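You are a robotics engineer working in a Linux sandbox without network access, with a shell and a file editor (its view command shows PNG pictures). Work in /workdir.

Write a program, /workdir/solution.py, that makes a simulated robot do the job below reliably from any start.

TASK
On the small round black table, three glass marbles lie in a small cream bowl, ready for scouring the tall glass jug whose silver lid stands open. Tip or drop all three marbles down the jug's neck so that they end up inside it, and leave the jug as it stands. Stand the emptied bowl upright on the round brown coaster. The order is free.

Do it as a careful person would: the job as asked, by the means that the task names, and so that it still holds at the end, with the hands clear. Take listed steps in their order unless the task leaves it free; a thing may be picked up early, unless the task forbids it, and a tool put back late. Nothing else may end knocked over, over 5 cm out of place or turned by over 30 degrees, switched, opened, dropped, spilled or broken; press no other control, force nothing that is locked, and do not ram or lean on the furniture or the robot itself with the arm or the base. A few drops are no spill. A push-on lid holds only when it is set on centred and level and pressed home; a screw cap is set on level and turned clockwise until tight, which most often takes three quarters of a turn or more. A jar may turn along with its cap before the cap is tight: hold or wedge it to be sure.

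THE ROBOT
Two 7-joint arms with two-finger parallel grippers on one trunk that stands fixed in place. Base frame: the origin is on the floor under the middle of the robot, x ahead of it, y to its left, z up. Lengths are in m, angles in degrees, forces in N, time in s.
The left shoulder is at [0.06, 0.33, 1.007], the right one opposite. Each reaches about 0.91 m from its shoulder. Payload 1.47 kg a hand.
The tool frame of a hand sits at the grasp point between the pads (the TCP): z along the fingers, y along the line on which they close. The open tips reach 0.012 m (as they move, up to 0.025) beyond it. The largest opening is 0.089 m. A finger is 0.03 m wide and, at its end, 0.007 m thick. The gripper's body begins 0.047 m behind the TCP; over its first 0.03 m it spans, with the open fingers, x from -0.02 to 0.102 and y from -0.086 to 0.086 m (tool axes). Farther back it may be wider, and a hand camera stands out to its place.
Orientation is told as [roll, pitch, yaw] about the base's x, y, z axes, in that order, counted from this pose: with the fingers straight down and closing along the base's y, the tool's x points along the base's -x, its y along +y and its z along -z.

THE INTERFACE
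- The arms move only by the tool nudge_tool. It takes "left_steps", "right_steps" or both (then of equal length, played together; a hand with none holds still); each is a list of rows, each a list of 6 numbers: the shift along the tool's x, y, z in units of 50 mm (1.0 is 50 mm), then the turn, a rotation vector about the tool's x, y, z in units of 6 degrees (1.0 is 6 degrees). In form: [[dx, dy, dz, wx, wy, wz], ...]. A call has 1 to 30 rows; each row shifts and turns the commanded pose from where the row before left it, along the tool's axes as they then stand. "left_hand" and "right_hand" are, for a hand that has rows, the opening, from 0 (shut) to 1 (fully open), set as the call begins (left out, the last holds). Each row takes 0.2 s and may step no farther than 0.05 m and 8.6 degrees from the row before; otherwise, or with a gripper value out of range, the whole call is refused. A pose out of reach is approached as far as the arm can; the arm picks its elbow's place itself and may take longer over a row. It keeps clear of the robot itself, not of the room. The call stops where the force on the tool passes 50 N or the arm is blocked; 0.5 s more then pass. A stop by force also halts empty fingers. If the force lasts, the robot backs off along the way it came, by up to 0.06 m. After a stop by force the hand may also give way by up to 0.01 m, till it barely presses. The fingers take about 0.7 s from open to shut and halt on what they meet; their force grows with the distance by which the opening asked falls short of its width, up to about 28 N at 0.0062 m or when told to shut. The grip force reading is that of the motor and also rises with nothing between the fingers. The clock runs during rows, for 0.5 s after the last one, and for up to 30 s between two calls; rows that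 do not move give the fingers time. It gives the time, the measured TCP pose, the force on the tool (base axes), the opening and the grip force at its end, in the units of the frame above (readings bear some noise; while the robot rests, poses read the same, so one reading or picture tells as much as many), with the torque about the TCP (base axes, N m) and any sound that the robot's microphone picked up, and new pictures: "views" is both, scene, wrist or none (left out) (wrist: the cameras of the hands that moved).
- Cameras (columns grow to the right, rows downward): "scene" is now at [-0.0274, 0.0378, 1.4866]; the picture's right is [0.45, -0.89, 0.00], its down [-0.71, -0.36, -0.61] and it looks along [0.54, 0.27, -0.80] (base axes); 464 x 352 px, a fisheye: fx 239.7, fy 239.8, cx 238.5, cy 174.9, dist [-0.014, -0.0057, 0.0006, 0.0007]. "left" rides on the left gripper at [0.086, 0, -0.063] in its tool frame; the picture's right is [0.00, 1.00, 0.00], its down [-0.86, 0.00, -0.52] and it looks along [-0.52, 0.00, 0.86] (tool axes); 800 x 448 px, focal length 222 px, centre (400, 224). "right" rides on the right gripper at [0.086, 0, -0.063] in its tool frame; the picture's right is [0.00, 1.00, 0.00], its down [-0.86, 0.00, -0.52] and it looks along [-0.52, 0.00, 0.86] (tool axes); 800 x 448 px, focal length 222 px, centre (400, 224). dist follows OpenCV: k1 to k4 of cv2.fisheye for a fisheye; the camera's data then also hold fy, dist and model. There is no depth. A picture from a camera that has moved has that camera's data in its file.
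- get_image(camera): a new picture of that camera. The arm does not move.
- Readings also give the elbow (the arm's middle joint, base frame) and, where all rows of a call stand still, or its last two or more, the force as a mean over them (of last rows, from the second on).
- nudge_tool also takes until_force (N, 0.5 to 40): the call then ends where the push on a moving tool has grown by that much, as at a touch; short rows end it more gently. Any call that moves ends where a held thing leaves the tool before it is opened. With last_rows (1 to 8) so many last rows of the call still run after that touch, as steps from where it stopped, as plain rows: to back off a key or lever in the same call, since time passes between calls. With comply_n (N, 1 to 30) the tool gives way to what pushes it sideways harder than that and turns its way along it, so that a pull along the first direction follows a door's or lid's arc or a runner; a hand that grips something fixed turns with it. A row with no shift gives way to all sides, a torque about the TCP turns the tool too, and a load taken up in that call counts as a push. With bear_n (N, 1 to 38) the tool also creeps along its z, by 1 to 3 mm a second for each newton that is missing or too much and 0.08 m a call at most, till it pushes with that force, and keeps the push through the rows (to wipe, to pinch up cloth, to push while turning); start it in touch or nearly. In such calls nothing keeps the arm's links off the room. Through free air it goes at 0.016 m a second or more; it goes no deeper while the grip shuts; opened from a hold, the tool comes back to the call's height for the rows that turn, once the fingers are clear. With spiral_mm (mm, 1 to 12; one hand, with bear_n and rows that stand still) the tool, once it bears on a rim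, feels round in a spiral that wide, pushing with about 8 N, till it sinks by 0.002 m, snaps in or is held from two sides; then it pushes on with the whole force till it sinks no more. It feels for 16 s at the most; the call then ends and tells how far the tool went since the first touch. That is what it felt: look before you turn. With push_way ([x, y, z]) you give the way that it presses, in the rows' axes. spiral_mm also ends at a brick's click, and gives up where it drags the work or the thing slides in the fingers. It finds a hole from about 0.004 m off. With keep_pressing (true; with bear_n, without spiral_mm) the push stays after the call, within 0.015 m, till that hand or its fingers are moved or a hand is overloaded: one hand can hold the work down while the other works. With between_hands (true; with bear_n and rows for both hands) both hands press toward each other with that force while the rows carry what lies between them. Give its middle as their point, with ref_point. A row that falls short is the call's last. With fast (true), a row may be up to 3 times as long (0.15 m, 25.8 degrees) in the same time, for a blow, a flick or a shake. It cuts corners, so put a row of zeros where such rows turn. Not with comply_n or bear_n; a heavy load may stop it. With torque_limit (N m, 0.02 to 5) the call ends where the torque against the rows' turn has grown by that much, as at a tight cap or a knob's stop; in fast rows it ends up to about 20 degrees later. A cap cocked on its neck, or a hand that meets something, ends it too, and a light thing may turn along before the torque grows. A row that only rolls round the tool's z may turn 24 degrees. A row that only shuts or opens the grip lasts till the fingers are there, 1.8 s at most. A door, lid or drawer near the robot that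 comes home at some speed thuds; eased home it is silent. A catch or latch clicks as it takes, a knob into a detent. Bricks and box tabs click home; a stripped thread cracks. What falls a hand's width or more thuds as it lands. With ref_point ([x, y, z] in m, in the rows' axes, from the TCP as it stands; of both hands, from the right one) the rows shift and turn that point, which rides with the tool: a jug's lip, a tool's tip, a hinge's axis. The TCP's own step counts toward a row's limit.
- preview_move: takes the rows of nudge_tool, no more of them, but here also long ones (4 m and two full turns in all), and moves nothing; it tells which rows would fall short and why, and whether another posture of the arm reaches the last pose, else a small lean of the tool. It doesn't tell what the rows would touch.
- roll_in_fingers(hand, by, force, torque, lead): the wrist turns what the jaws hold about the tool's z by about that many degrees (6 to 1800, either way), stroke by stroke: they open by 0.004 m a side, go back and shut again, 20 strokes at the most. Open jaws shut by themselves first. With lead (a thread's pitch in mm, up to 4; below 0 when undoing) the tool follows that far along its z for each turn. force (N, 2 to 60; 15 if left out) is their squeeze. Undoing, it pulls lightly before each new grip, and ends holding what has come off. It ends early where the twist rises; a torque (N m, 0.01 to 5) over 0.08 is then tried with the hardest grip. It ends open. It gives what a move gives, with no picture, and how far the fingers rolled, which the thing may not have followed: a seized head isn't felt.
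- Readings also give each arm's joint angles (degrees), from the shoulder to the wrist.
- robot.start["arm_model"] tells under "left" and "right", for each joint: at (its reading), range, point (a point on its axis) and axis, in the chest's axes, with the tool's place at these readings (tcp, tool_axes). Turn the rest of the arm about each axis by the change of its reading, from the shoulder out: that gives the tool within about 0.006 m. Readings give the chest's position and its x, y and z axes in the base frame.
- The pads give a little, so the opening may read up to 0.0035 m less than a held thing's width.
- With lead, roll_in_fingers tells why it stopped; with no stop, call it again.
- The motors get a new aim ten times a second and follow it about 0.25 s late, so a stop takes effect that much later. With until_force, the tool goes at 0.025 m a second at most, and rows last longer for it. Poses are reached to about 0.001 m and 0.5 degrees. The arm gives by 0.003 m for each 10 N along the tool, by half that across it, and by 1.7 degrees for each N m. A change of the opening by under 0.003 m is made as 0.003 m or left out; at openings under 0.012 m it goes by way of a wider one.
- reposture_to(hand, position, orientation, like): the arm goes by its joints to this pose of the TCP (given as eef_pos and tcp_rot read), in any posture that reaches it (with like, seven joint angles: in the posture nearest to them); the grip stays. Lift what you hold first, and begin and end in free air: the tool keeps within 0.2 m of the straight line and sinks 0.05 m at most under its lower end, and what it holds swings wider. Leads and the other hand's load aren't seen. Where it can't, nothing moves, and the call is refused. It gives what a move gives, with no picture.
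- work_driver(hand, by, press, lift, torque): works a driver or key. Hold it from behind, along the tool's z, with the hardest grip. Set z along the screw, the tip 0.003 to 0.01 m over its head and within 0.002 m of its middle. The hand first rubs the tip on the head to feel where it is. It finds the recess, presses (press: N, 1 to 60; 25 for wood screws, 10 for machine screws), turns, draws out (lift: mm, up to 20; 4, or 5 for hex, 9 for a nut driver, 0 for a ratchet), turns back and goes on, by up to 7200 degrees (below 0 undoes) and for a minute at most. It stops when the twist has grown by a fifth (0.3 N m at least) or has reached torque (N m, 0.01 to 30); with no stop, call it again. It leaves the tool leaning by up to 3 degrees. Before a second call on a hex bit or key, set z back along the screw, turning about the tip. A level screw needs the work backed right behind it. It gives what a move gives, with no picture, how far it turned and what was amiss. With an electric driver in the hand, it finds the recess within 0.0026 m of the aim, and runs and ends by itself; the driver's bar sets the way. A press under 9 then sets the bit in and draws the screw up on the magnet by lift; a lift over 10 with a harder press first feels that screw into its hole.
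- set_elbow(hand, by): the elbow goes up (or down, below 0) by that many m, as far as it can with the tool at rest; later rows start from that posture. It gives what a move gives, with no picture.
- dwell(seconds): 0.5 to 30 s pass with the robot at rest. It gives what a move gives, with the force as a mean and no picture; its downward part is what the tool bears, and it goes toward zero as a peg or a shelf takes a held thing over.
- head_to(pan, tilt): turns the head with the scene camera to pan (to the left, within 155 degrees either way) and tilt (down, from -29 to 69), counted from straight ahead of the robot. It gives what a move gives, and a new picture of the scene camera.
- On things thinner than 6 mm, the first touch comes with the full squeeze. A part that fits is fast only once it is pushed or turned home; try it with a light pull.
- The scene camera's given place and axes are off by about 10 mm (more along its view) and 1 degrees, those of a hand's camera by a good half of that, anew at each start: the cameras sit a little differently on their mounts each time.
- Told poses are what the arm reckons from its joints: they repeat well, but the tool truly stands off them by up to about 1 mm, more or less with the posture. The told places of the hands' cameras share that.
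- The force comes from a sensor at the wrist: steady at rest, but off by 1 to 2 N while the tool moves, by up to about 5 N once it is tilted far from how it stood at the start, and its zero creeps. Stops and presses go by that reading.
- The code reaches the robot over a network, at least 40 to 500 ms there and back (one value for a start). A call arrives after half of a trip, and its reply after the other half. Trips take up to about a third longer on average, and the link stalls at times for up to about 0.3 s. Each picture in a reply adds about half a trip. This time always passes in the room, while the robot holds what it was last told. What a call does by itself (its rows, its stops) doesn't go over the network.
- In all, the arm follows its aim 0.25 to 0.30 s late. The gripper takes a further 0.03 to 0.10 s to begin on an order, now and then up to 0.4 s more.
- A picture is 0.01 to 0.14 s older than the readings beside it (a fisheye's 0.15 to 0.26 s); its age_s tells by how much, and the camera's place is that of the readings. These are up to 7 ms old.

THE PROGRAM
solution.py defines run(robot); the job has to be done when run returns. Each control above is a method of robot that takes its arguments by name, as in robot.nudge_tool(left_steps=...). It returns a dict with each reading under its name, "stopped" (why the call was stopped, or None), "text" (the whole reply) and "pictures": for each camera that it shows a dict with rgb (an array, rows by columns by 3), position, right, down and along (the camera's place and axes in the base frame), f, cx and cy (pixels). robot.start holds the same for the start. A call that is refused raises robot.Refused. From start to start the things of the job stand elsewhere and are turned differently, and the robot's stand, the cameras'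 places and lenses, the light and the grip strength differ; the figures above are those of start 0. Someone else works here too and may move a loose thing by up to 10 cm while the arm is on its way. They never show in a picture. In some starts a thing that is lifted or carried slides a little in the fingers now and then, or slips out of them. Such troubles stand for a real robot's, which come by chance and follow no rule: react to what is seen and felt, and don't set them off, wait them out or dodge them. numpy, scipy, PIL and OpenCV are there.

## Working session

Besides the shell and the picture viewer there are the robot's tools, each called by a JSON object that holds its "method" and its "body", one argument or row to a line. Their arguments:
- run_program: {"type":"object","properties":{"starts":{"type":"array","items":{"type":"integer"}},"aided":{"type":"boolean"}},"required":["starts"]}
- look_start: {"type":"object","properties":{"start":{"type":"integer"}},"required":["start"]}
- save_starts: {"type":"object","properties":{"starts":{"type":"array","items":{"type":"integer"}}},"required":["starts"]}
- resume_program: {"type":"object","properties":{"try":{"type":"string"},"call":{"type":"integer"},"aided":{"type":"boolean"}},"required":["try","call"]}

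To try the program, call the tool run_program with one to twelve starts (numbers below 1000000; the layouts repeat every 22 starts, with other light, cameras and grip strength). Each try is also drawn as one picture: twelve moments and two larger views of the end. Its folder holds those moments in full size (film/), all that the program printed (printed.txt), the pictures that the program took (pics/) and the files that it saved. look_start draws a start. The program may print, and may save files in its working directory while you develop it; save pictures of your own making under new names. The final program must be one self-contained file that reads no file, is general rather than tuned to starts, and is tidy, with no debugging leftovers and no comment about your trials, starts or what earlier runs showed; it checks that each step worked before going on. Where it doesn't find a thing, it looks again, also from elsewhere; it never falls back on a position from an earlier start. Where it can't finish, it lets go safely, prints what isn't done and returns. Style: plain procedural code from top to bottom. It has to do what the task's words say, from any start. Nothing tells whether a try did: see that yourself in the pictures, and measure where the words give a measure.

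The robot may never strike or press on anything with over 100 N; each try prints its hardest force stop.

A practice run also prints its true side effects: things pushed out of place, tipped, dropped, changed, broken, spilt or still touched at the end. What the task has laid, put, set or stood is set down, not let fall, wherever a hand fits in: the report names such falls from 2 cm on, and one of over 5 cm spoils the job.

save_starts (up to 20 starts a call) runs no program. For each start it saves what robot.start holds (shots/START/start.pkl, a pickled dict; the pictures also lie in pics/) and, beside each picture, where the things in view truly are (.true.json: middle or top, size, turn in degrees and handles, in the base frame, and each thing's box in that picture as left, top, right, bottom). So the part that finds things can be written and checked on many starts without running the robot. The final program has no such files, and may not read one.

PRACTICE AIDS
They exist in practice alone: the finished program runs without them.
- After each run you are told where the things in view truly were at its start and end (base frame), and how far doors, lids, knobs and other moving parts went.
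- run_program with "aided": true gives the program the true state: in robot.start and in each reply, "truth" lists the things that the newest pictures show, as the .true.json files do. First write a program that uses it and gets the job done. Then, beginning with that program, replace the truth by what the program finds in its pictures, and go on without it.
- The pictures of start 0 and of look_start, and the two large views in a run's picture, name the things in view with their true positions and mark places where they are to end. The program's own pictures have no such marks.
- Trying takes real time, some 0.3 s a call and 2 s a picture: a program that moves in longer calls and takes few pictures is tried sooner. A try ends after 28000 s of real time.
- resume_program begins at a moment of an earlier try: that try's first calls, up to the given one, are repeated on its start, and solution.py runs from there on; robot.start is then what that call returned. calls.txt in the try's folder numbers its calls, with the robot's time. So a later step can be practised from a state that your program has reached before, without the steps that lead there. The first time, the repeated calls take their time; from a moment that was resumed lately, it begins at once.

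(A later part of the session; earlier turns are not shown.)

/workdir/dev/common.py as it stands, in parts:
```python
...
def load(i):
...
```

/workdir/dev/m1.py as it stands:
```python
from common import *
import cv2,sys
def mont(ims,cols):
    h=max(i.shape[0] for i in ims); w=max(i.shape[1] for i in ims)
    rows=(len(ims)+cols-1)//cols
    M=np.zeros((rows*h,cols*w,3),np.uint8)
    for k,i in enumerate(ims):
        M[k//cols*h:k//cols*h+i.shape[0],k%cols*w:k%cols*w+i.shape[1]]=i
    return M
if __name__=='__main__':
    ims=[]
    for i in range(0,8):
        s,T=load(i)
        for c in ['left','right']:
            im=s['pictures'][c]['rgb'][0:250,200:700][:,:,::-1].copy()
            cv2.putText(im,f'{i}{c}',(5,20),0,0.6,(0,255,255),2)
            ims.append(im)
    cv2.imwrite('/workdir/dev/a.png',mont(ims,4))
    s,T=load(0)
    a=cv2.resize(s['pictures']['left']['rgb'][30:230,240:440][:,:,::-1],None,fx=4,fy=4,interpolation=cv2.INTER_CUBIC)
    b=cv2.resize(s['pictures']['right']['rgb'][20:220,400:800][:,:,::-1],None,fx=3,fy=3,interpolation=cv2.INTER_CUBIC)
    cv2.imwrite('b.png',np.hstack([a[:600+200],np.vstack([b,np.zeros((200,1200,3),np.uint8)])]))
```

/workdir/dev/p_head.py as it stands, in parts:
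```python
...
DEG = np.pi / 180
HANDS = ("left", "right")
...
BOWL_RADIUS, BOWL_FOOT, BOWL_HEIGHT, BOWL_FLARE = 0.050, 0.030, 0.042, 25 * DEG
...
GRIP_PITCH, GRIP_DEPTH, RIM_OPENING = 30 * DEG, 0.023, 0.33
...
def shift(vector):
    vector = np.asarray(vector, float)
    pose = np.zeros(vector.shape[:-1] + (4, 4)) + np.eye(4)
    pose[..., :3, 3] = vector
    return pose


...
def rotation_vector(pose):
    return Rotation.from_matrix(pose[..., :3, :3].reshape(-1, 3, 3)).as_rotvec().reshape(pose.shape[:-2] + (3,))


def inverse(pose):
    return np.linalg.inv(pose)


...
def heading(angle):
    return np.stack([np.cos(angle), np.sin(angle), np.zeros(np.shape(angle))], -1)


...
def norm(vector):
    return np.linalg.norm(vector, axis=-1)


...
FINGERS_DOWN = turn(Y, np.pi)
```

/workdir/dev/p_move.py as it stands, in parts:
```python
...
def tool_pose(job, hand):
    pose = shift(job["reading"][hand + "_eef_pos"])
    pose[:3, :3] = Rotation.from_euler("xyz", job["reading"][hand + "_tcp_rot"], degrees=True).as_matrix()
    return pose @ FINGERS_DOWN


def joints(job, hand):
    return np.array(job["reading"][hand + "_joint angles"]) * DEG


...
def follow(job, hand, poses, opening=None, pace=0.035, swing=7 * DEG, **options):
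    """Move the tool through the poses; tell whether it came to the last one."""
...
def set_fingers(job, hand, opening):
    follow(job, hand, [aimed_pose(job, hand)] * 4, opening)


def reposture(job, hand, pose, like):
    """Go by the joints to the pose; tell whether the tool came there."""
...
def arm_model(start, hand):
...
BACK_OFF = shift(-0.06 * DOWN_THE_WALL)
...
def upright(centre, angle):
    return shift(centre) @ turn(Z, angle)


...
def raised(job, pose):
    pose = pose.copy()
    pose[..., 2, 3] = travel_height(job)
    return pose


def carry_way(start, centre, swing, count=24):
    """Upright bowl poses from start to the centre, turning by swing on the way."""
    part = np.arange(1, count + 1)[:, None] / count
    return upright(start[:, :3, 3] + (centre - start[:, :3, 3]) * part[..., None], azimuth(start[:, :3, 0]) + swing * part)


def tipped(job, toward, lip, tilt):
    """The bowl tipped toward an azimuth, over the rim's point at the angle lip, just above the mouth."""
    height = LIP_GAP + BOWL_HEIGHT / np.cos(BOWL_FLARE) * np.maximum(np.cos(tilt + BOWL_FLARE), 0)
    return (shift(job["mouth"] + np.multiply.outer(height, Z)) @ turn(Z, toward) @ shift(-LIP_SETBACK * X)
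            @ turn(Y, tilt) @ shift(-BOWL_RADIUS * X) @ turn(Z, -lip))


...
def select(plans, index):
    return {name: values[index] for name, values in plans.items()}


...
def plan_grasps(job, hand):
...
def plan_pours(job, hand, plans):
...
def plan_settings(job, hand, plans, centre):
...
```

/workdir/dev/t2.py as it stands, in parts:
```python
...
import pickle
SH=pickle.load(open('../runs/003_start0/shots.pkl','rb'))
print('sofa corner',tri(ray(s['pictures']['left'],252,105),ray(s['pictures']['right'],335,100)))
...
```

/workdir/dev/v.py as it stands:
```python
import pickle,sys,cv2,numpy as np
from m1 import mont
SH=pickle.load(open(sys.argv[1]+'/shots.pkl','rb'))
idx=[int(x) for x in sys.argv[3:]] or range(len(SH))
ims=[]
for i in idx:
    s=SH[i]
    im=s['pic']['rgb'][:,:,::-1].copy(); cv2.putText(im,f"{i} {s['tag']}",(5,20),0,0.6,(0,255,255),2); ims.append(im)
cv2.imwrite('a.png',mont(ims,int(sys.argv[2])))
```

```bash
cd /workdir/dev; cat > p_dev.py <<'E'
import pickle
SH = []
def trace(job, hand, aim):
    r = job["reading"]; d = inverse(aim) @ tool_pose(job, hand)
    print("   t%.1f %s at %s err %s %.1fdeg F %s w %.4f q %s %s" % (r["clock"], hand[0], np.round(tool_pose(job, hand)[:3, 3], 3), np.round((tool_pose(job, hand) - aim)[:3, 3] * 1000, 1), norm(rotation_vector(d)) / DEG, r[hand + "_contact_force"], r[hand + "_gripper_width"], np.round(joints(job, hand) / DEG).astype(int).tolist(), r["stopped"] or ""))
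    for l in r["text"].split("\n"):
        if "sound" in l.lower() or "heard" in l.lower() or "left the" in l: print("   TEXT", l)
def keep(job, hand, tag, r):
    SH.append(dict(tag=tag, hand=hand, pic=r["pictures"][hand], tool=tool_pose(job, hand), truth=r.get("truth"), width=job["reading"][hand + "_gripper_width"], clock=job["reading"]["clock"]))
def dump():
    pickle.dump(SH, open("shots.pkl", "wb"))
E
cat > p_aided.py <<'E'
def read_truth(job, r, show=True):
    ms = []
    for t in r["truth"]:
        c = np.array(t["centre"])
        if t["name"] == "claret jug":
            job["lid"] = t["yaw"] * DEG; job["mouth"] = c - 0.0135 * heading(job["lid"]) + 0.15 * Z
        if t["name"] == "small cream bowl":
            job["bowl"] = c + 0.021 * Z; bt = (t["centre"], t["tilt"])
        if t["name"] == "leather coaster": job["coaster"] = c + 0.003 * Z
        if t["name"] == "marble": ms.append(t["centre"])
    if show: print("  truth bowl", job["bowl"].round(3), [t["tilt"] for t in r["truth"] if t["name"] == "small cream bowl"], "mouth", job["mouth"].round(3), "coaster", job["coaster"].round(3), "marbles", ms)

def snap(job, hand, tag):
    r = job["robot"].get_image(camera=hand)
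    keep(job, hand, tag, r); print(tag); read_truth(job, r)

def run(robot):
    job = {"robot": robot, "reading": robot.start, "aim": {}, "table": 0.555, "arms": {h: arm_model(robot.start, h) for h in HANDS}}
    read_truth(job, robot.start)
    options = []
    for hand in HANDS:
        p = plan_grasps(job, hand)
        if len(p["cost"]): p = plan_pours(job, hand, p)
        if len(p["cost"]): p = plan_settings(job, hand, p, job["coaster"] + BOWL_HEIGHT * Z)
        if len(p["cost"]): options.append((p["cost"][0], hand, select(p, 0)))
    cost, hand, plan = min(options, key=lambda o: o[0])
    print(hand, {k: np.round(v / DEG) for k, v in plan.items() if k not in ("hold", "bowl")})
    other = HANDS[hand == "left"]; sign = 1 if other == "left" else -1
    follow(job, other, [shift([0.33, 0.55 * sign, 1.15]) @ FINGERS_DOWN], pace=0.048)
    hold = plan["hold"]
    standing = upright(job["bowl"], plan["grasp"])
    reposture(job, hand, raised(job, standing) @ BACK_OFF @ hold, plan["posture"])
    snap(job, hand, "high")
    for k in range(3):
        standing = upright(job["bowl"], plan["grasp"])
        follow(job, hand, [standing @ BACK_OFF @ hold], RIM_OPENING)
        snap(job, hand, "pre")
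        if norm(job["bowl"] - standing[:3, 3]) < 0.003: break
    follow(job, hand, [standing @ hold], until_force=5)
    snap(job, hand, "at")
    set_fingers(job, hand, 0)
    snap(job, hand, "shut")
    follow(job, hand, [shift(0.03 * Z) @ standing @ hold])
    snap(job, hand, "lifted")
    top = raised(job, standing)
    follow(job, hand, [top @ hold])
    snap(job, hand, "top")
    first = tipped(job, plan["toward"], plan["lip"], 0.0)
    follow(job, hand, carry_way(top[None], raised(job, first)[:3, 3], plan["pour_swing"], 12)[:, 0] @ hold)
    snap(job, hand, "above")
    follow(job, hand, tipped(job, plan["toward"], plan["lip"], np.linspace(0, 45, 10) * DEG) @ hold)
    snap(job, hand, "tilt45")
    follow(job, hand, tipped(job, plan["toward"], plan["lip"], np.linspace(46, 85, 30) * DEG) @ hold)
    print(job["reading"]["text"])
    snap(job, hand, "tilt85")
    back = tipped(job, plan["toward"], plan["lip"], np.linspace(80, 0, 13) * DEG)
    follow(job, hand, np.concatenate([back, raised(job, first)[None]]) @ hold)
    snap(job, hand, "back")
    standing = upright(job["coaster"] + BOWL_HEIGHT * Z, plan["setting"])
    follow(job, hand, np.concatenate([carry_way(raised(job, first)[None], raised(job, standing)[:3, 3], plan["set_swing"], 12)[:, 0], [shift(0.1 * Z) @ standing]]) @ hold)
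    snap(job, hand, "overcoaster")
    standing = upright(job["coaster"] + BOWL_HEIGHT * Z, plan["setting"])
    follow(job, hand, [shift(0.012 * Z) @ standing @ hold])
    snap(job, hand, "low")
    follow(job, hand, [shift(-0.008 * Z) @ standing @ hold], pace=0.002, until_force=3)
    set_fingers(job, hand, RIM_OPENING)
    follow(job, hand, [standing @ BACK_OFF @ hold])
    snap(job, hand, "off")
    follow(job, hand, [raised(job, standing) @ BACK_OFF @ hold])
    snap(job, hand, "end")
    dump()
E
cat p_head.py p_dev.py p_move.py p_aided.py > ../solution.py
```

```text
(no output)
```

{"method": "run_program", "body": {
  "starts": [0],
  "aided": true
}}

```text
start 0: the program ran to its end; ended at 55 s after 31 calls; force stops 0; side effects: none; picture: runs/004_start0/film.png
truly, at the start (base frame, m): marble middle [0.438, -0.032, 0.57], turned -43.0 degrees; claret jug middle [0.386, 0.177, 0.705], turned 135.0 degrees; marble middle [0.431, -0.006, 0.57], turned -43.0 degrees; marble middle [0.412, -0.026, 0.57], turned -43.0 degrees; small cream bowl middle [0.427, -0.021, 0.576], turned -43.0 degrees; leather coaster middle [0.578, 0.071, 0.558], turned 52.0 degrees; claret jug lid middle [0.36, 0.203, 0.891], turned to 100.0 degrees (shut 0.0, open 100.0)
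truly, at the end (base frame, m): claret jug middle [0.387, 0.177, 0.705], turned 135.0 degrees; small cream bowl middle [0.578, 0.07, 0.582], turned -57.0 degrees; leather coaster middle [0.578, 0.071, 0.558], turned 52.0 degrees; claret jug lid middle [0.36, 0.203, 0.891], turned to 100.0 degrees (shut 0.0, open 100.0)
truly, parts that move: claret jug lid turns from 0 (shut) to 100 (open) degrees: 100 at the start, 100 to 100 on the way, 100 at the end
: [-0.02, 0.0, 0.0]
right_gripper_width: 0.0889
right_grasp_force: 0.0
right_joint angles: [65.4, -64.2, -43.5, 103.4, -47.2, 122.3, -167.1]
right_elbow: [-0.01, -0.5699, 1.169]
left joints allow a turn about the tool's z of: [210.0, -130.0]
chest position: [0.0, -0.0001, 1.0069]
chest axes: [[1.0, 0.0, -0.0001], [0.0, 1.0, 0.0], [0.0001, 0.0, 1.0]]
head pan, tilt: [26.9, 52.7]
heard: thud, thud, thud, thud
tilt85
  truth bowl [0.399 0.132 0.928] [84] mouth [0.397 0.167 0.855] coaster [0.578 0.071 0.561] marbles [[0.445, 0.179, 0.573], [0.412, 0.181, 0.574], [0.405, 0.126, 0.573]]
   t39.7 l at [0.448 0.094 0.997] err [-0.7  0.4 -0.4] 0.3deg F [-0.1, 0.4, -1.5] w 0.0080 q [51, 28, -16, 78, -9, 110, 111] 
back
  truth bowl [0.401 0.106 0.993] [0] mouth [0.397 0.167 0.855] coaster [0.578 0.071 0.561] marbles [[0.445, 0.179, 0.573], [0.412, 0.181, 0.573], [0.405, 0.126, 0.573]]
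   t44.7 l at [0.584 0.022 0.708] err [-0.5  0.  -1. ] 0.3deg F [0.3, -0.1, -1.1] w 0.0080 q [49, 52, -10, 89, -41, 50, 81] 
overcoaster
  truth bowl [0.577 0.07  0.703] [0] mouth [0.397 0.167 0.855] coaster [0.578 0.071 0.561] marbles [[0.445, 0.179, 0.573], [0.412, 0.181, 0.573], [0.405, 0.126, 0.573]]
   t46.2 l at [0.583 0.023 0.619] err [-1.1  0.2 -1.8] 0.3deg F [-0.3, 0.4, -1.7] w 0.0080 q [49, 65, -11, 82, -41, 46, 85] 
low
  truth bowl [0.577 0.07  0.614] [0] mouth [0.397 0.167 0.855] coaster [0.578 0.071 0.561] marbles [[0.445, 0.179, 0.573], [0.412, 0.181, 0.573], [0.405, 0.126, 0.573]]
   t48.7 l at [0.584 0.022 0.607] err [-0.6 -0.1  6.6] 0.3deg F [-0.3, 0.4, -0.5] w 0.0080 q [49, 67, -11, 80, -41, 45, 85] stopped in row 9 (left hand): the force on the tool changed by as much as was asked; the commanded pose now lies on the row's line, as far along as the tool got
   t50.6 l at [0.584 0.022 0.607] err [ 0.1 -0.1 -0.1] 0.0deg F [0.1, 0.3, 0.1] w 0.0293 q [49, 67, -11, 80, -41, 45, 85] 
   t51.6 l at [ 0.59  -0.002  0.663] err [-1.4  0.  -0.4] 0.2deg F [-0.1, 0.1, -0.6] w 0.0293 q [50, 63, -10, 79, -39, 51, 82] 
off
  truth bowl [0.578 0.07  0.603] [0] mouth [0.397 0.167 0.855] coaster [0.578 0.071 0.561] marbles [[0.445, 0.179, 0.573], [0.412, 0.181, 0.573], [0.405, 0.126, 0.573]]
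   t54.8 l at [ 0.589 -0.003  1.051] err [-2.3 -1.1 -1.2] 0.2deg F [0.0, 0.3, -0.1] w 0.0293 q [52, 32, -9, 67, -34, 86, 56] 
end
  truth bowl [0.578 0.07  0.603] [0] mouth [0.397 0.167 0.855] coaster [0.578 0.071 0.561] marbles [[0.445, 0.179, 0.573], [0.412, 0.181, 0.573], [0.405, 0.126, 0.573]]
```

```bash
cd /workdir/dev; grep -v "^left_\|^right_\|^chest" ../runs/004_start0/printed.txt | cut -c1-210 | head -36; python3 v.py ../runs/004_start0 3 0 1 3 4 6 7 8 10 12; python3 -c "
import cv2; im=cv2.imread('a.png'); cv2.imwrite('a.png',cv2.resize(im,None,fx=.8,fy=.8,interpolation=cv2.INTER_AREA))"
```

```text
  truth bowl [ 0.427 -0.021  0.597] [0] mouth [0.396 0.167 0.855] coaster [0.578 0.071 0.561] marbles [[0.438, -0.032, 0.57], [0.431, -0.006, 0.57], [0.412, -0.026, 0.57]]
left {'cost': np.float64(23.0), 'side': np.float64(57.0), 'grasp': np.float64(300.0), 'posture': array([ 64.,  44.,  -8.,  45., -28., 112.,  75.]), 'angles': array([ 49.,  62.,  -8.,  78., -40.,  52.,  82.]), '
   t4.3 r at [ 0.331 -0.55   1.151] err [1.2 0.1 0.7] 0.0deg F [-0.4, 0.0, -0.1] w 0.0889 q [66, -64, -44, 103, -47, 122, -167] 
   t9.7 l at [ 0.458 -0.088  1.052] err [0.1 0.2 0.3] 0.3deg F [0.1, 0.7, 0.3] w 0.0889 q [65, 44, -10, 46, -27, 111, 74] 
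high
  truth bowl [ 0.427 -0.021  0.597] [0] mouth [0.396 0.167 0.855] coaster [0.578 0.071 0.561] marbles [[0.438, -0.032, 0.57], [0.431, -0.006, 0.57], [0.412, -0.026, 0.57]]
   t12.9 l at [ 0.458 -0.088  0.657] err [-0.8  0.4  0. ] 0.3deg F [0.4, -0.3, 0.6] w 0.0289 q [62, 66, -6, 69, -27, 70, 96] 
pre
  truth bowl [ 0.427 -0.021  0.597] [0] mouth [0.396 0.167 0.855] coaster [0.578 0.071 0.561] marbles [[0.438, -0.032, 0.57], [0.431, -0.006, 0.57], [0.412, -0.026, 0.57]]
   t16.1 l at [ 0.444 -0.065  0.602] err [-1.4  1.4 -0.9] 0.4deg F [0.2, 0.2, 0.1] w 0.0289 q [62, 70, -6, 74, -28, 63, 100] 
at
  truth bowl [ 0.427 -0.021  0.597] [0] mouth [0.396 0.167 0.855] coaster [0.578 0.071 0.561] marbles [[0.438, -0.032, 0.57], [0.431, -0.006, 0.57], [0.412, -0.026, 0.57]]
   t18.1 l at [ 0.444 -0.065  0.601] err [-1.9  1.3 -1.3] 0.3deg F [-0.1, 0.1, -0.1] w 0.0080 q [62, 70, -6, 74, -28, 63, 100] 
shut
  truth bowl [ 0.426 -0.02   0.597] [1] mouth [0.396 0.167 0.855] coaster [0.578 0.071 0.561] marbles [[0.424, -0.035, 0.57], [0.413, -0.008, 0.57], [0.406, -0.027, 0.57]]
   t19.3 l at [ 0.445 -0.065  0.632] err [-1.1  1.4 -0.2] 0.3deg F [0.2, -0.1, -1.2] w 0.0080 q [62, 65, -7, 77, -28, 64, 99] 
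lifted
  truth bowl [ 0.426 -0.02   0.628] [1] mouth [0.396 0.167 0.855] coaster [0.578 0.071 0.561] marbles [[0.423, -0.038, 0.601], [0.414, -0.009, 0.601], [0.406, -0.027, 0.601]]
   t22.3 l at [ 0.445 -0.066  0.996] err [-0.4  0.6 -1.4] 0.3deg F [0.1, 0.3, -1.8] w 0.0080 q [65, 33, -8, 71, -27, 98, 82] 
top
  truth bowl [ 0.427 -0.021  0.992] [1] mouth [0.396 0.167 0.855] coaster [0.578 0.071 0.561] marbles [[0.419, -0.041, 0.965], [0.412, -0.006, 0.965], [0.406, -0.025, 0.965]]
   t25.5 l at [0.448 0.094 0.997] err [-0.1  0.4 -0.9] 0.4deg F [-0.2, 0.1, -1.7] w 0.0080 q [52, 28, -18, 77, -8, 111, 110] 
above
  truth bowl [0.402 0.107 0.993] [1] mouth [0.396 0.167 0.855] coaster [0.578 0.071 0.561] marbles [[0.414, 0.091, 0.966], [0.381, 0.102, 0.966], [0.394, 0.087, 0.966]]
   t28.7 l at [0.447 0.118 0.926] err [ 0.2  0.4 -0.7] 0.3deg F [-0.5, 0.0, -1.8] w 0.0080 q [39, 5, -18, 118, 18, 69, 84] 
tilt45
  truth bowl [0.401 0.107 0.917] [44] mouth [0.396 0.167 0.855] coaster [0.578 0.071 0.561] marbles [[0.413, 0.117, 0.88], [0.393, 0.117, 0.878], [0.402, 0.104, 0.891]]
   t35.5 l at [0.443 0.159 0.925] err [ 0.1  0.  -0.7] 0.3deg F [0.1, -0.7, -0.9] w 0.0080 q [27, 3, -27, 130, 53, 74, 37] 
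   TEXT heard: thud, thud, thud, thud
clock: 35.5
left joints allow a turn about the tool's z of: [210.0, -130.0]
head pan, tilt: [26.9, 52.7]
heard: thud, thud, thud, thud
tilt85
  truth bowl [0.399 0.132 0.928] [84] mouth [0.397 0.167 0.855] coaster [0.578 0.071 0.561] marbles [[0.445, 0.179, 0.573], [0.412, 0.181, 0.574], [0.405, 0.126, 0.573]]
   t39.7 l at [0.448 0.094 0.997] err [-0.7  0.4 -0.4] 0.3deg F [-0.1, 0.4, -1.5] w 0.0080 q [51, 28, -16, 78, -9, 110, 111] 
```

View /workdir/dev/a.png

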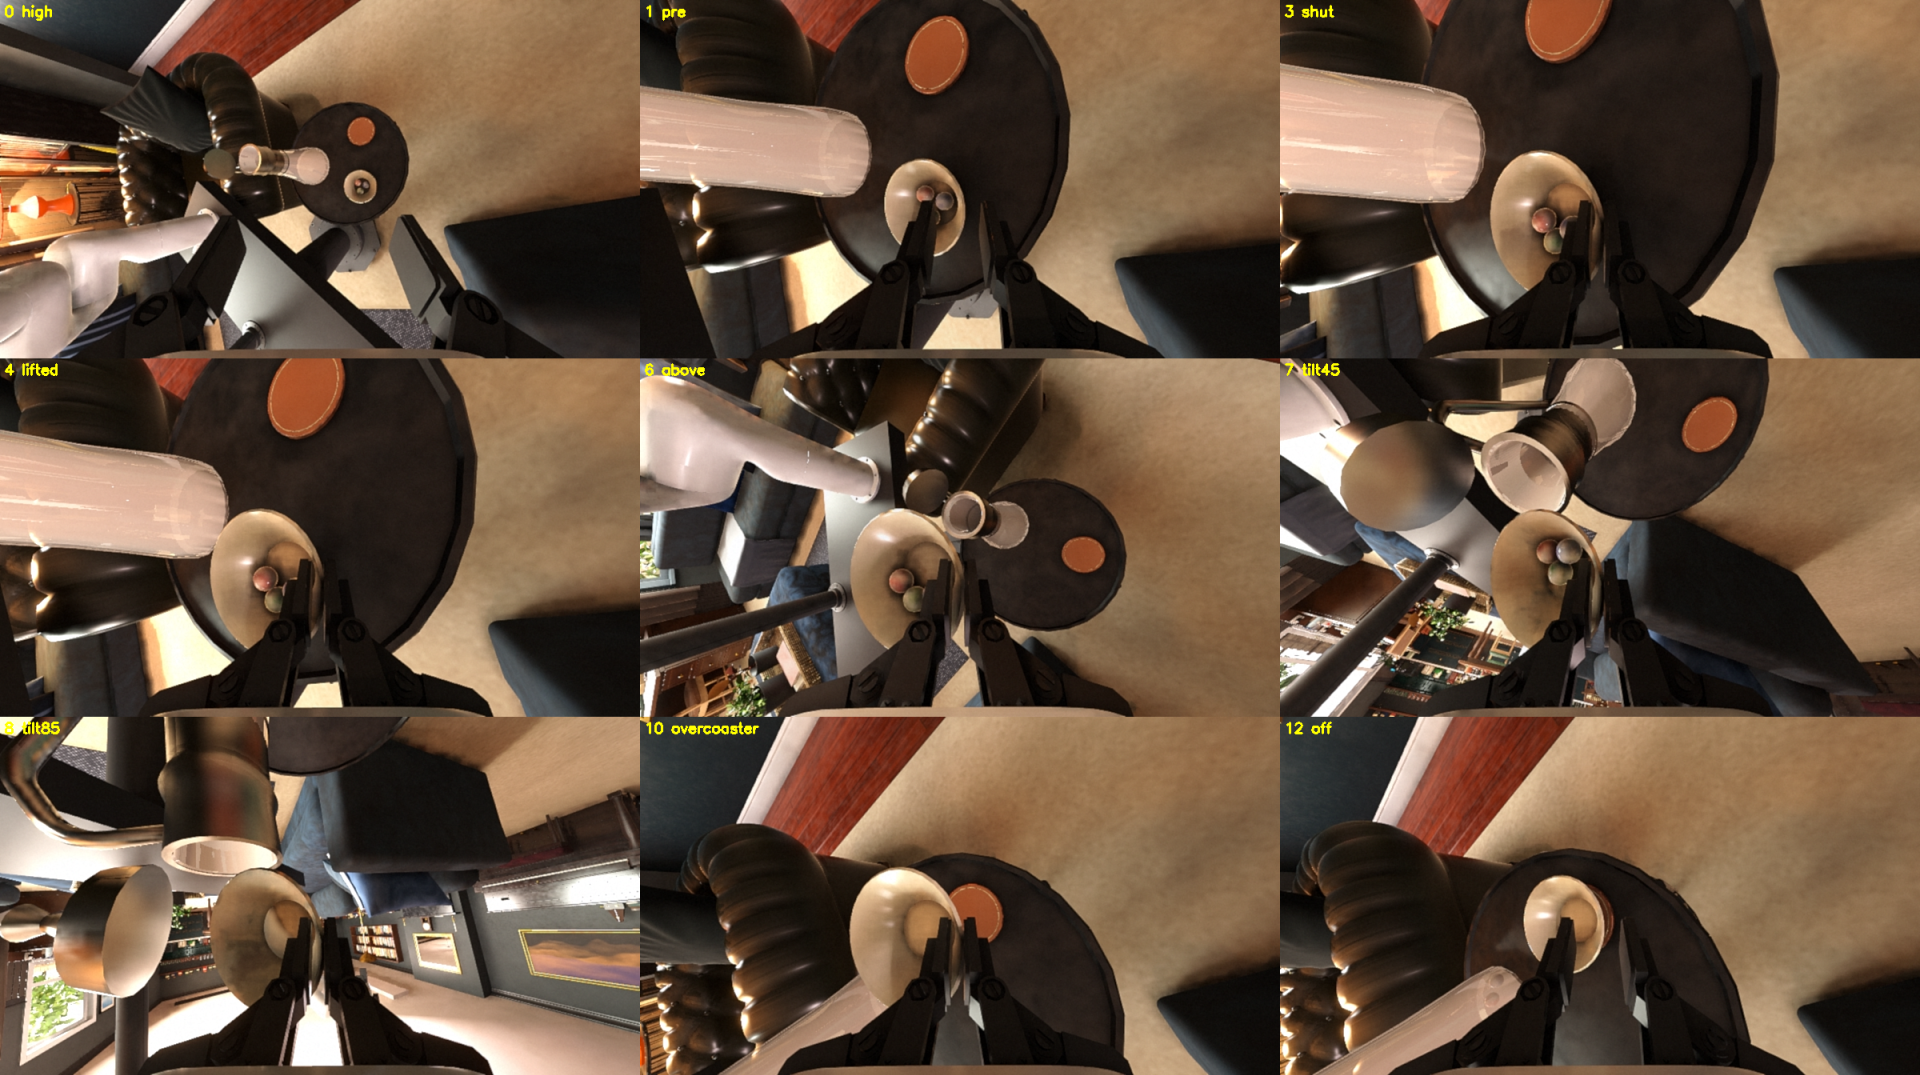

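View /workdir/runs/004_start0/film.png

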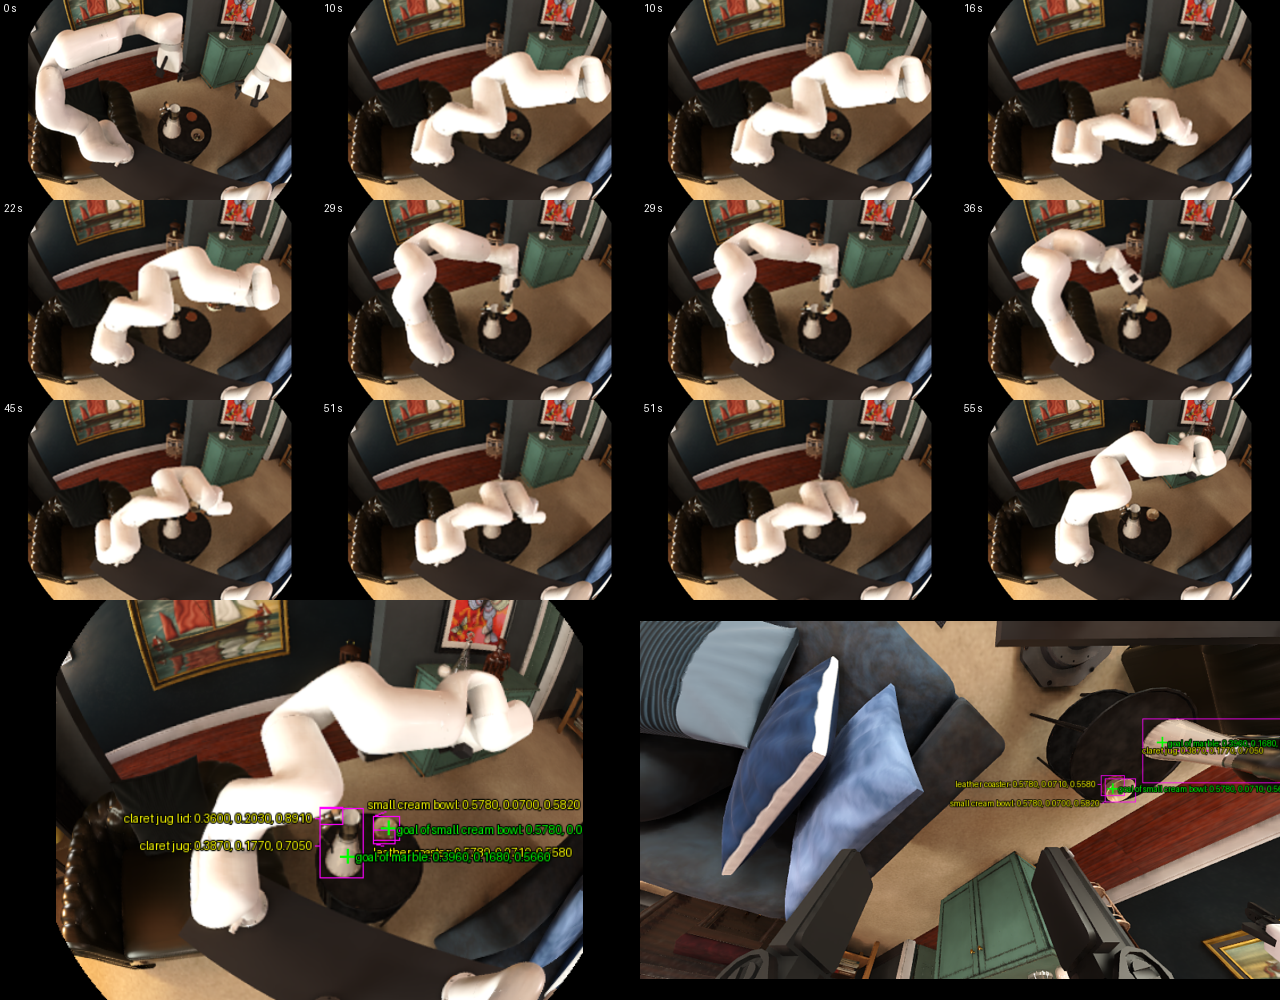

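```bash
cd /workdir/dev; cat >> p_dev.py <<'E'
import builtins
LOG = open("log.txt", "w")
def print(*a, loud=False):
    builtins.print(*a, file=LOG, flush=True)
    if loud: builtins.print(*a)
E
sed -i 's/^    print(job\["reading"\]\["text"\])$//; s/^    print(hand, {k.*$/    print(hand, {k: float(np.round(v \/ DEG)) for k, v in plan.items() if np.ndim(v) == 0})/' p_aided.py
python3 - <<'E'
s=open('p_aided.py').read()
s=s.replace('''    follow(job, hand, [top @ hold])
    snap(job, hand, "top")
''','''    follow(job, hand, [top @ hold])
    snap(job, hand, "top")
    if job["reading"][hand + "_gripper_width"] < 0.002:
        print("LOST", loud=True); snap(job, hand, "lost"); dump(); return
''').replace('''    snap(job, hand, "above")
''','''    snap(job, hand, "above")
    if job["reading"][hand + "_gripper_width"] < 0.002:
        print("LOST", loud=True); snap(job, hand, "lost"); dump(); return
''').replace('''    snap(job, hand, "at")
''','').replace('''    snap(job, hand, "shut")
''','').replace('''    snap(job, hand, "low")
''','')
open('p_aided.py','w').write(s)
E
cat p_head.py p_dev.py p_move.py p_aided.py > ../solution.py
```

```text
(no output)
```

{"method": "run_program", "body": {
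  "starts": [1,2,3,4,5,6,7,8,9,10,11,12],
  "aided": true
}}

```text
start 1: the program ran to its end; ended at 49 s after 28 calls; force stops 0; side effects: none; picture: runs/005_start1/film.png
truly, at the start (base frame, m): marble middle [0.398, -0.054, 0.57], turned -48.0 degrees; claret jug middle [0.338, 0.135, 0.705], turned -147.0 degrees; marble middle [0.393, -0.028, 0.57], turned -48.0 degrees; marble middle [0.372, -0.046, 0.57], turned -48.0 degrees; small cream bowl middle [0.388, -0.043, 0.576], turned -48.0 degrees; leather coaster middle [0.525, 0.054, 0.558], turned -45.0 degrees; claret jug lid middle [0.307, 0.114, 0.891], turned to 100.0 degrees (shut 0.0, open 100.0)
truly, at the end (base frame, m): claret jug middle [0.339, 0.135, 0.705], turned -147.0 degrees; small cream bowl middle [0.521, 0.058, 0.582], turned -37.0 degrees; leather coaster middle [0.525, 0.054, 0.558], turned -45.0 degrees; claret jug lid middle [0.307, 0.114, 0.891], turned to 100.0 degrees (shut 0.0, open 100.0)
truly, parts that move: claret jug lid turns from 0 (shut) to 100 (open) degrees: 100 at the start, 100 to 100 on the way, 100 at the end

start 2: the program ran to its end; ended at 57 s after 28 calls; force stops 0; side effects: none; picture: runs/005_start2/film.png
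truly, at the start (base frame, m): marble middle [0.48, -0.085, 0.57], turned -85.0 degrees; claret jug middle [0.608, 0.103, 0.705], turned 91.0 degrees; marble middle [0.492, -0.061, 0.57], turned -85.0 degrees; marble middle [0.464, -0.063, 0.57], turned -85.0 degrees; small cream bowl middle [0.479, -0.07, 0.576], turned -85.0 degrees; leather coaster middle [0.66, -0.072, 0.558], turned -118.0 degrees; claret jug lid middle [0.607, 0.14, 0.891], turned to 100.0 degrees (shut 0.0, open 100.0)
truly, at the end (base frame, m): marble middle [0.613, 0.044, 0.573], turned 32.0 degrees; claret jug middle [0.608, 0.103, 0.705], turned 91.0 degrees; marble middle [0.605, 0.135, 0.573], turned 23.0 degrees; marble middle [0.607, 0.097, 0.573], turned -77.0 degrees; small cream bowl middle [0.666, -0.078, 0.582], turned -40.0 degrees; leather coaster middle [0.66, -0.072, 0.558], turned -118.0 degrees; claret jug lid middle [0.607, 0.14, 0.891], turned to 100.0 degrees (shut 0.0, open 100.0)
truly, parts that move: claret jug lid turns from 0 (shut) to 100 (open) degrees: 100 at the start, 100 to 100 on the way, 100 at the end

start 3: the program ran to its end; ended at 54 s after 28 calls; force stops 0; side effects: none; picture: runs/005_start3/film.png
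truly, at the start (base frame, m): marble middle [0.447, -0.102, 0.57], turned -48.0 degrees; claret jug middle [0.471, 0.116, 0.705], turned 43.0 degrees; marble middle [0.442, -0.076, 0.57], turned -48.0 degrees; marble middle [0.421, -0.095, 0.57], turned -48.0 degrees; small cream bowl middle [0.437, -0.091, 0.576], turned -48.0 degrees; leather coaster middle [0.533, -0.03, 0.558], turned 125.0 degrees; claret jug lid middle [0.498, 0.141, 0.891], turned to 100.0 degrees (shut 0.0, open 100.0)
truly, at the end (base frame, m): marble middle [0.422, 0.108, 0.573], turned 23.0 degrees; claret jug middle [0.471, 0.116, 0.705], turned 43.0 degrees; marble middle [0.443, 0.153, 0.573], turned -137.0 degrees; marble middle [0.445, 0.101, 0.573], turned 51.0 degrees; small cream bowl middle [0.522, -0.023, 0.582], turned -146.0 degrees; leather coaster middle [0.533, -0.03, 0.558], turned 125.0 degrees; claret jug lid middle [0.498, 0.141, 0.891], turned to 100.0 degrees (shut 0.0, open 100.0)
truly, parts that move: claret jug lid turns from 0 (shut) to 100 (open) degrees: 100 at the start, 100 to 100 on the way, 100 at the end

start 4: the program ran to its end; ended at 56 s after 28 calls; force stops 0; side effects: none; picture: runs/005_start4/film.png
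truly, at the start (base frame, m): marble middle [0.514, 0.01, 0.57], turned -45.0 degrees; claret jug middle [0.478, 0.227, 0.705], turned 48.0 degrees; marble middle [0.507, 0.036, 0.57], turned -45.0 degrees; marble middle [0.488, 0.016, 0.57], turned -45.0 degrees; small cream bowl middle [0.503, 0.021, 0.576], turned -45.0 degrees; leather coaster middle [0.655, 0.125, 0.558], turned -19.0 degrees; claret jug lid middle [0.503, 0.255, 0.891], turned to 100.0 degrees (shut 0.0, open 100.0)
truly, at the end (base frame, m): claret jug middle [0.478, 0.227, 0.705], turned 48.0 degrees; marble middle [0.477, 0.169, 0.573], turned -87.0 degrees; small cream bowl middle [0.653, 0.124, 0.582], turned -44.0 degrees; leather coaster middle [0.655, 0.125, 0.558], turned -19.0 degrees; claret jug lid middle [0.503, 0.255, 0.891], turned to 100.0 degrees (shut 0.0, open 100.0)
truly, parts that move: claret jug lid turns from 0 (shut) to 100 (open) degrees: 100 at the start, 100 to 100 on the way, 100 at the end

start 5: the program ran to its end; ended at 58 s after 28 calls; force stops 0; side effects: none; picture: runs/005_start5/film.png
truly, at the start (base frame, m): marble middle [0.411, -0.073, 0.57], turned -48.0 degrees; claret jug middle [0.334, 0.107, 0.705], turned 139.0 degrees; marble middle [0.406, -0.046, 0.57], turned -48.0 degrees; marble middle [0.385, -0.065, 0.57], turned -48.0 degrees; small cream bowl middle [0.401, -0.062, 0.576], turned -48.0 degrees; leather coaster middle [0.513, 0.018, 0.558], turned 71.0 degrees; claret jug lid middle [0.306, 0.131, 0.891], turned to 100.0 degrees (shut 0.0, open 100.0)
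truly, at the end (base frame, m): claret jug middle [0.334, 0.107, 0.705], turned 139.0 degrees; marble middle [0.34, 0.087, 0.573], turned 11.0 degrees; marble middle [0.373, 0.111, 0.573], turned -85.0 degrees; small cream bowl middle [0.511, 0.015, 0.582], turned -51.0 degrees; leather coaster middle [0.513, 0.018, 0.558], turned 71.0 degrees; claret jug lid middle [0.306, 0.131, 0.891], turned to 100.0 degrees (shut 0.0, open 100.0)
truly, parts that move: claret jug lid turns from 0 (shut) to 100 (open) degrees: 100 at the start, 100 to 100 on the way, 100 at the end

start 6: the program ran to its end; ended at 55 s after 28 calls; force stops 0; side effects: none; picture: runs/005_start6/film.png
truly, at the start (base frame, m): marble middle [0.489, -0.097, 0.57], turned -39.0 degrees; claret jug middle [0.419, 0.099, 0.705], turned 64.0 degrees; marble middle [0.48, -0.072, 0.57], turned -39.0 degrees; marble middle [0.463, -0.094, 0.57], turned -39.0 degrees; small cream bowl middle [0.478, -0.088, 0.576], turned -39.0 degrees; leather coaster middle [0.611, 0.017, 0.558], turned -12.0 degrees; claret jug lid middle [0.436, 0.132, 0.891], turned to 100.0 degrees (shut 0.0, open 100.0)
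truly, at the end (base frame, m): marble middle [0.38, 0.122, 0.573], turned 48.0 degrees; claret jug middle [0.419, 0.099, 0.705], turned 64.0 degrees; marble middle [0.443, 0.061, 0.573], turned -105.0 degrees; marble middle [0.416, 0.086, 0.573], turned -103.0 degrees; small cream bowl middle [0.611, 0.016, 0.582], turned -34.0 degrees; leather coaster middle [0.611, 0.017, 0.558], turned -12.0 degrees; claret jug lid middle [0.436, 0.132, 0.891], turned to 100.0 degrees (shut 0.0, open 100.0)
truly, parts that move: claret jug lid turns from 0 (shut) to 100 (open) degrees: 100 at the start, 100 to 100 on the way, 100 at the end

start 7: the program ran to its end; ended at 55 s after 28 calls; force stops 0; side effects: none; picture: runs/005_start7/film.png
truly, at the start (base frame, m): marble middle [0.476, 0.108, 0.57], turned 141.0 degrees; claret jug middle [0.485, -0.087, 0.705], turned -127.0 degrees; marble middle [0.485, 0.083, 0.57], turned 141.0 degrees; marble middle [0.503, 0.105, 0.57], turned 141.0 degrees; small cream bowl middle [0.488, 0.099, 0.576], turned 141.0 degrees; leather coaster middle [0.345, -0.029, 0.558], turned -161.0 degrees; claret jug lid middle [0.462, -0.117, 0.891], turned to 100.0 degrees (shut 0.0, open 100.0)
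truly, at the end (base frame, m): marble middle [0.524, -0.041, 0.573], turned 131.0 degrees; claret jug middle [0.485, -0.087, 0.705], turned -127.0 degrees; marble middle [0.499, -0.073, 0.573], turned 149.0 degrees; marble middle [0.482, -0.035, 0.573], turned -79.0 degrees; small cream bowl middle [0.349, -0.031, 0.582], turned 106.0 degrees; leather coaster middle [0.345, -0.029, 0.558], turned -161.0 degrees; claret jug lid middle [0.462, -0.117, 0.891], turned to 100.0 degrees (shut 0.0, open 100.0)
truly, parts that move: claret jug lid turns from 0 (shut) to 100 (open) degrees: 100 at the start, 100 to 100 on the way, 100 at the end

start 8: the program ran to its end; ended at 54 s after 28 calls; force stops 0; side effects: none; picture: runs/005_start8/film.png
truly, at the start (base frame, m): marble middle [0.481, -0.111, 0.57], turned -45.0 degrees; claret jug middle [0.466, 0.088, 0.705], turned 46.0 degrees; marble middle [0.475, -0.085, 0.57], turned -45.0 degrees; marble middle [0.455, -0.105, 0.57], turned -45.0 degrees; small cream bowl middle [0.471, -0.101, 0.576], turned -45.0 degrees; leather coaster middle [0.632, -0.042, 0.558], turned -153.0 degrees; claret jug lid middle [0.492, 0.114, 0.891], turned to 100.0 degrees (shut 0.0, open 100.0)
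truly, at the end (base frame, m): marble middle [0.467, 0.122, 0.573], turned -111.0 degrees; claret jug middle [0.466, 0.088, 0.705], turned 46.0 degrees; marble middle [0.481, 0.052, 0.573], turned 60.0 degrees; marble middle [0.483, 0.089, 0.573], turned 55.0 degrees; small cream bowl middle [0.625, -0.042, 0.582], turned -31.0 degrees; leather coaster middle [0.632, -0.042, 0.558], turned -153.0 degrees; claret jug lid middle [0.492, 0.114, 0.891], turned to 100.0 degrees (shut 0.0, open 100.0)
truly, parts that move: claret jug lid turns from 0 (shut) to 100 (open) degrees: 100 at the start, 100 to 100 on the way, 100 at the end

start 9: the program ran to its end; ended at 56 s after 29 calls; force stops 0; side effects: none; picture: runs/005_start9/film.png
truly, at the start (base frame, m): marble middle [0.548, -0.19, 0.57], turned -49.0 degrees; claret jug middle [0.532, -0.003, 0.705], turned -49.0 degrees; marble middle [0.544, -0.163, 0.57], turned -49.0 degrees; marble middle [0.522, -0.182, 0.57], turned -49.0 degrees; small cream bowl middle [0.538, -0.179, 0.576], turned -49.0 degrees; leather coaster middle [0.723, -0.118, 0.558], turned 126.0 degrees; claret jug lid middle [0.556, -0.031, 0.891], turned to 100.0 degrees (shut 0.0, open 100.0)
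truly, at the end (base frame, m): marble middle [0.524, -0.041, 0.573], turned 113.0 degrees; claret jug middle [0.532, -0.003, 0.705], turned -49.0 degrees; marble middle [0.539, -0.025, 0.573], turned -171.0 degrees; marble middle [0.505, 0.028, 0.573], turned -142.0 degrees; small cream bowl middle [0.724, -0.117, 0.582], turned -38.0 degrees; leather coaster middle [0.723, -0.118, 0.558], turned 126.0 degrees; claret jug lid middle [0.556, -0.031, 0.891], turned to 100.0 degrees (shut 0.0, open 100.0)
truly, parts that move: claret jug lid turns from 0 (shut) to 100 (open) degrees: 100 at the start, 100 to 100 on the way, 100 at the end

start 10: the program ran to its end; ended at 58 s after 29 calls; force stops 0; side effects: none; picture: runs/005_start10/film.png
truly, at the start (base frame, m): marble middle [0.485, -0.127, 0.57], turned -46.0 degrees; claret jug middle [0.439, 0.079, 0.705], turned -25.0 degrees; marble middle [0.479, -0.101, 0.57], turned -46.0 degrees; marble middle [0.459, -0.12, 0.57], turned -46.0 degrees; small cream bowl middle [0.474, -0.116, 0.576], turned -46.0 degrees; leather coaster middle [0.58, -0.01, 0.558], turned -133.0 degrees; claret jug lid middle [0.473, 0.064, 0.891], turned to 100.0 degrees (shut 0.0, open 100.0)
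truly, at the end (base frame, m): marble middle [0.392, 0.117, 0.573], turned 145.0 degrees; claret jug middle [0.439, 0.079, 0.705], turned -25.0 degrees; marble middle [0.378, 0.096, 0.573], turned -136.0 degrees; marble middle [0.408, 0.081, 0.573], turned -148.0 degrees; small cream bowl middle [0.575, -0.003, 0.582], turned -36.0 degrees; leather coaster middle [0.58, -0.01, 0.558], turned -133.0 degrees; claret jug lid middle [0.473, 0.063, 0.891], turned to 100.0 degrees (shut 0.0, open 100.0)
truly, parts that move: claret jug lid turns from 0 (shut) to 100 (open) degrees: 100 at the start, 100 to 100 on the way, 100 at the end

start 11: the program ran to its end; ended at 53 s after 28 calls; force stops 0; side effects: none; picture: runs/005_start11/film.png
truly, at the start (base frame, m): marble middle [0.495, 0.079, 0.57], turned 137.0 degrees; claret jug middle [0.478, -0.099, 0.705], turned -40.0 degrees; marble middle [0.502, 0.053, 0.57], turned 137.0 degrees; marble middle [0.521, 0.073, 0.57], turned 137.0 degrees; small cream bowl middle [0.506, 0.068, 0.576], turned 137.0 degrees; leather coaster middle [0.333, -0.001, 0.558], turned -50.0 degrees; claret jug lid middle [0.506, -0.123, 0.891], turned to 100.0 degrees (shut 0.0, open 100.0)
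truly, at the end (base frame, m): claret jug middle [0.478, -0.099, 0.705], turned -40.0 degrees; small cream bowl middle [0.334, -0.004, 0.582], turned 103.0 degrees; leather coaster middle [0.333, -0.001, 0.558], turned -50.0 degrees; claret jug lid middle [0.506, -0.123, 0.891], turned to 100.0 degrees (shut 0.0, open 100.0)
truly, parts that move: claret jug lid turns from 0 (shut) to 100 (open) degrees: 100 at the start, 100 to 100 on the way, 100 at the end

start 12: the program ran to its end; ended at 61 s after 29 calls; force stops 0; side effects: none; picture: runs/005_start12/film.png
truly, at the start (base frame, m): marble middle [0.474, -0.098, 0.57], turned -50.0 degrees; claret jug middle [0.439, 0.107, 0.705], turned -61.0 degrees; marble middle [0.47, -0.072, 0.57], turned -50.0 degrees; marble middle [0.448, -0.09, 0.57], turned -50.0 degrees; small cream bowl middle [0.464, -0.087, 0.576], turned -50.0 degrees; leather coaster middle [0.585, -0.027, 0.558], turned -76.0 degrees; claret jug lid middle [0.458, 0.074, 0.891], turned to 100.0 degrees (shut 0.0, open 100.0)
truly, at the end (base frame, m): claret jug middle [0.439, 0.107, 0.705], turned -61.0 degrees; small cream bowl middle [0.585, -0.029, 0.582], turned -26.0 degrees; leather coaster middle [0.585, -0.027, 0.558], turned -76.0 degrees; claret jug lid middle [0.458, 0.075, 0.891], turned to 100.0 degrees (shut 0.0, open 100.0)
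truly, parts that move: claret jug lid turns from 0 (shut) to 100 (open) degrees: 100 at the start, 100 to 100 on the way, 100 at the end
```

```bash
cd /workdir/dev; cat > summ.py <<'E'
import pickle,sys,glob,numpy as np,re
exec(open('p_head.py').read())
for d in sorted(glob.glob(f'../runs/{sys.argv[1]}_start*'),key=lambda s:int(s.split('start')[1])):
    SH=pickle.load(open(d+'/shots.pkl','rb')); out=d.split('_')[-1]+' '+SH[0]['hand'][0]
    ref=None
    for s in SH:
        T={t['name']:t for t in s['truth']}
        b=T['small cream bowl']; loc=(inverse(s['tool'])@np.r_[b['centre'],1])[:3]
        if s['tag']=='lifted': ref=loc
        if ref is not None and s['tag'] not in('off','end'): out+=' | %s %s t%d w%.1f'%(s['tag'][:6],np.round((loc-ref)*1000).astype(int).tolist(),b['tilt'],s['width']*1000)
    j=T['claret jug']; ax=np.array(j['centre'])-0.0135*heading(j['yaw']*DEG)
    ms=[t['centre'] for t in SH[-1]['truth'] if t['name']=='marble']
    print(out.replace(', ',','),'IN',sum(norm((np.array(m)-ax)[:2])<0.06 and m[2]>0.57 for m in ms),len(ms), re.findall('heard: (.*)',open(d+'/log.txt').read()))
E
python3 summ.py 005
```

```text
start1 l | lifted [0,0,0] t1 w7.6 | top [1,-1,-1] t1 w7.6 | above [-2,0,4] t2 w6.9 | tilt45 [-6,-1,7] t47 w5.6 | tilt85 [-6,0,6] t87 w5.6 | back [-7,0,6] t2 w5.6 | overco [-7,0,8] t3 w5.6 IN 3 3 ['thud, thud, thud, thud']
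start2 r | lifted [0,0,0] t1 w7.6 | top [-1,1,3] t1 w7.3 | above [-7,1,7] t2 w6.3 | tilt45 [-7,2,7] t47 w6.3 | tilt85 [-8,2,9] t85 w5.9 | back [-8,2,8] t1 w5.9 | overco [-7,2,9] t1 w5.9 IN 3 3 ['thud, thud, thud, thud']
start3 r | lifted [0,0,0] t1 w7.5 | top [0,1,0] t0 w7.5 | above [0,0,0] t1 w7.5 | tilt45 [-1,0,7] t42 w7.1 | tilt85 [-1,0,6] t83 w7.1 | back [-1,0,6] t2 w7.1 | overco [-15,-2,10] t3 w5.1 IN 3 3 ['thud, thud, thud, thud']
start4 l | lifted [0,0,0] t0 w7.9 | top [0,0,-1] t0 w7.9 | above [0,-1,0] t0 w7.9 | tilt45 [0,-1,0] t45 w7.9 | tilt85 [0,-1,0] t85 w7.9 | back [1,0,0] t0 w7.6 | overco [-1,0,0] t0 w7.6 IN 3 3 ['thud, thud, thud, thud']
start5 l | lifted [0,0,0] t1 w7.6 | top [0,0,0] t1 w7.6 | above [0,1,0] t1 w7.6 | tilt45 [0,0,0] t44 w7.6 | tilt85 [0,0,1] t84 w7.6 | back [0,0,-1] t0 w7.6 | overco [1,0,0] t0 w7.6 IN 3 3 ['thud, thud, thud, thud']
start6 r | lifted [0,0,0] t0 w7.6 | top [0,0,1] t0 w7.6 | above [0,0,0] t1 w7.6 | tilt45 [0,0,1] t45 w7.6 | tilt85 [0,0,1] t85 w7.6 | back [0,0,1] t0 w7.6 | overco [0,-1,1] t0 w7.6 IN 3 3 ['thud, thud, thud, thud']
start7 r | lifted [0,0,0] t0 w7.6 | top [1,-1,4] t4 w7.2 | above [1,0,4] t4 w7.2 | tilt45 [1,0,4] t44 w7.2 | tilt85 [2,0,4] t83 w7.2 | back [1,0,4] t4 w7.2 | overco [2,0,6] t6 w6.8 IN 3 3 ['thud, thud, thud, thud']
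start8 r | lifted [0,0,0] t0 w7.5 | top [0,0,0] t1 w7.5 | above [-3,-1,4] t1 w6.8 | tilt45 [-3,0,4] t46 w6.8 | tilt85 [-4,0,4] t86 w6.8 | back [-3,-1,4] t1 w6.8 | overco [-4,-1,4] t1 w6.8 IN 3 3 ['thud, thud, thud, thud']
start9 r | lifted [0,0,0] t1 w8.2 | top [0,0,1] t1 w7.5 | above [-1,1,0] t1 w7.5 | tilt45 [0,1,1] t44 w7.5 | tilt85 [1,0,2] t84 w7.5 | back [0,1,0] t1 w7.5 | overco [0,0,2] t1 w7.5 IN 3 3 ['thud, thud, thud, thud']
start10 r | lifted [0,0,0] t2 w7.0 | top [0,-1,0] t2 w7.0 | above [-2,-1,3] t2 w7.0 | tilt45 [-2,-2,3] t43 w7.0 | tilt85 [-2,-1,2] t83 w7.0 | back [-2,-1,2] t2 w7.0 | overco [-5,-2,4] t1 w6.6 IN 3 3 ['thud, thud, thud, thud']
start11 l | lifted [0,0,0] t1 w7.9 | top [0,1,-1] t1 w7.9 | above [-1,0,0] t1 w7.9 | tilt45 [0,-1,-1] t46 w7.9 | tilt85 [-2,-1,-1] t86 w7.9 | back [-1,0,0] t1 w7.9 | overco [2,0,2] t2 w7.6 IN 3 3 ['thud, thud, thud, thud']
start12 l | lifted [0,0,0] t0 w7.5 | top [-4,0,1] t0 w7.5 | above [-5,0,1] t0 w7.5 | tilt45 [-4,0,2] t45 w7.5 | tilt85 [-4,0,2] t85 w7.5 | back [-4,-1,1] t0 w7.5 | overco [-5,0,1] t0 w7.5 IN 3 3 ['thud, thud, thud, thud']
```

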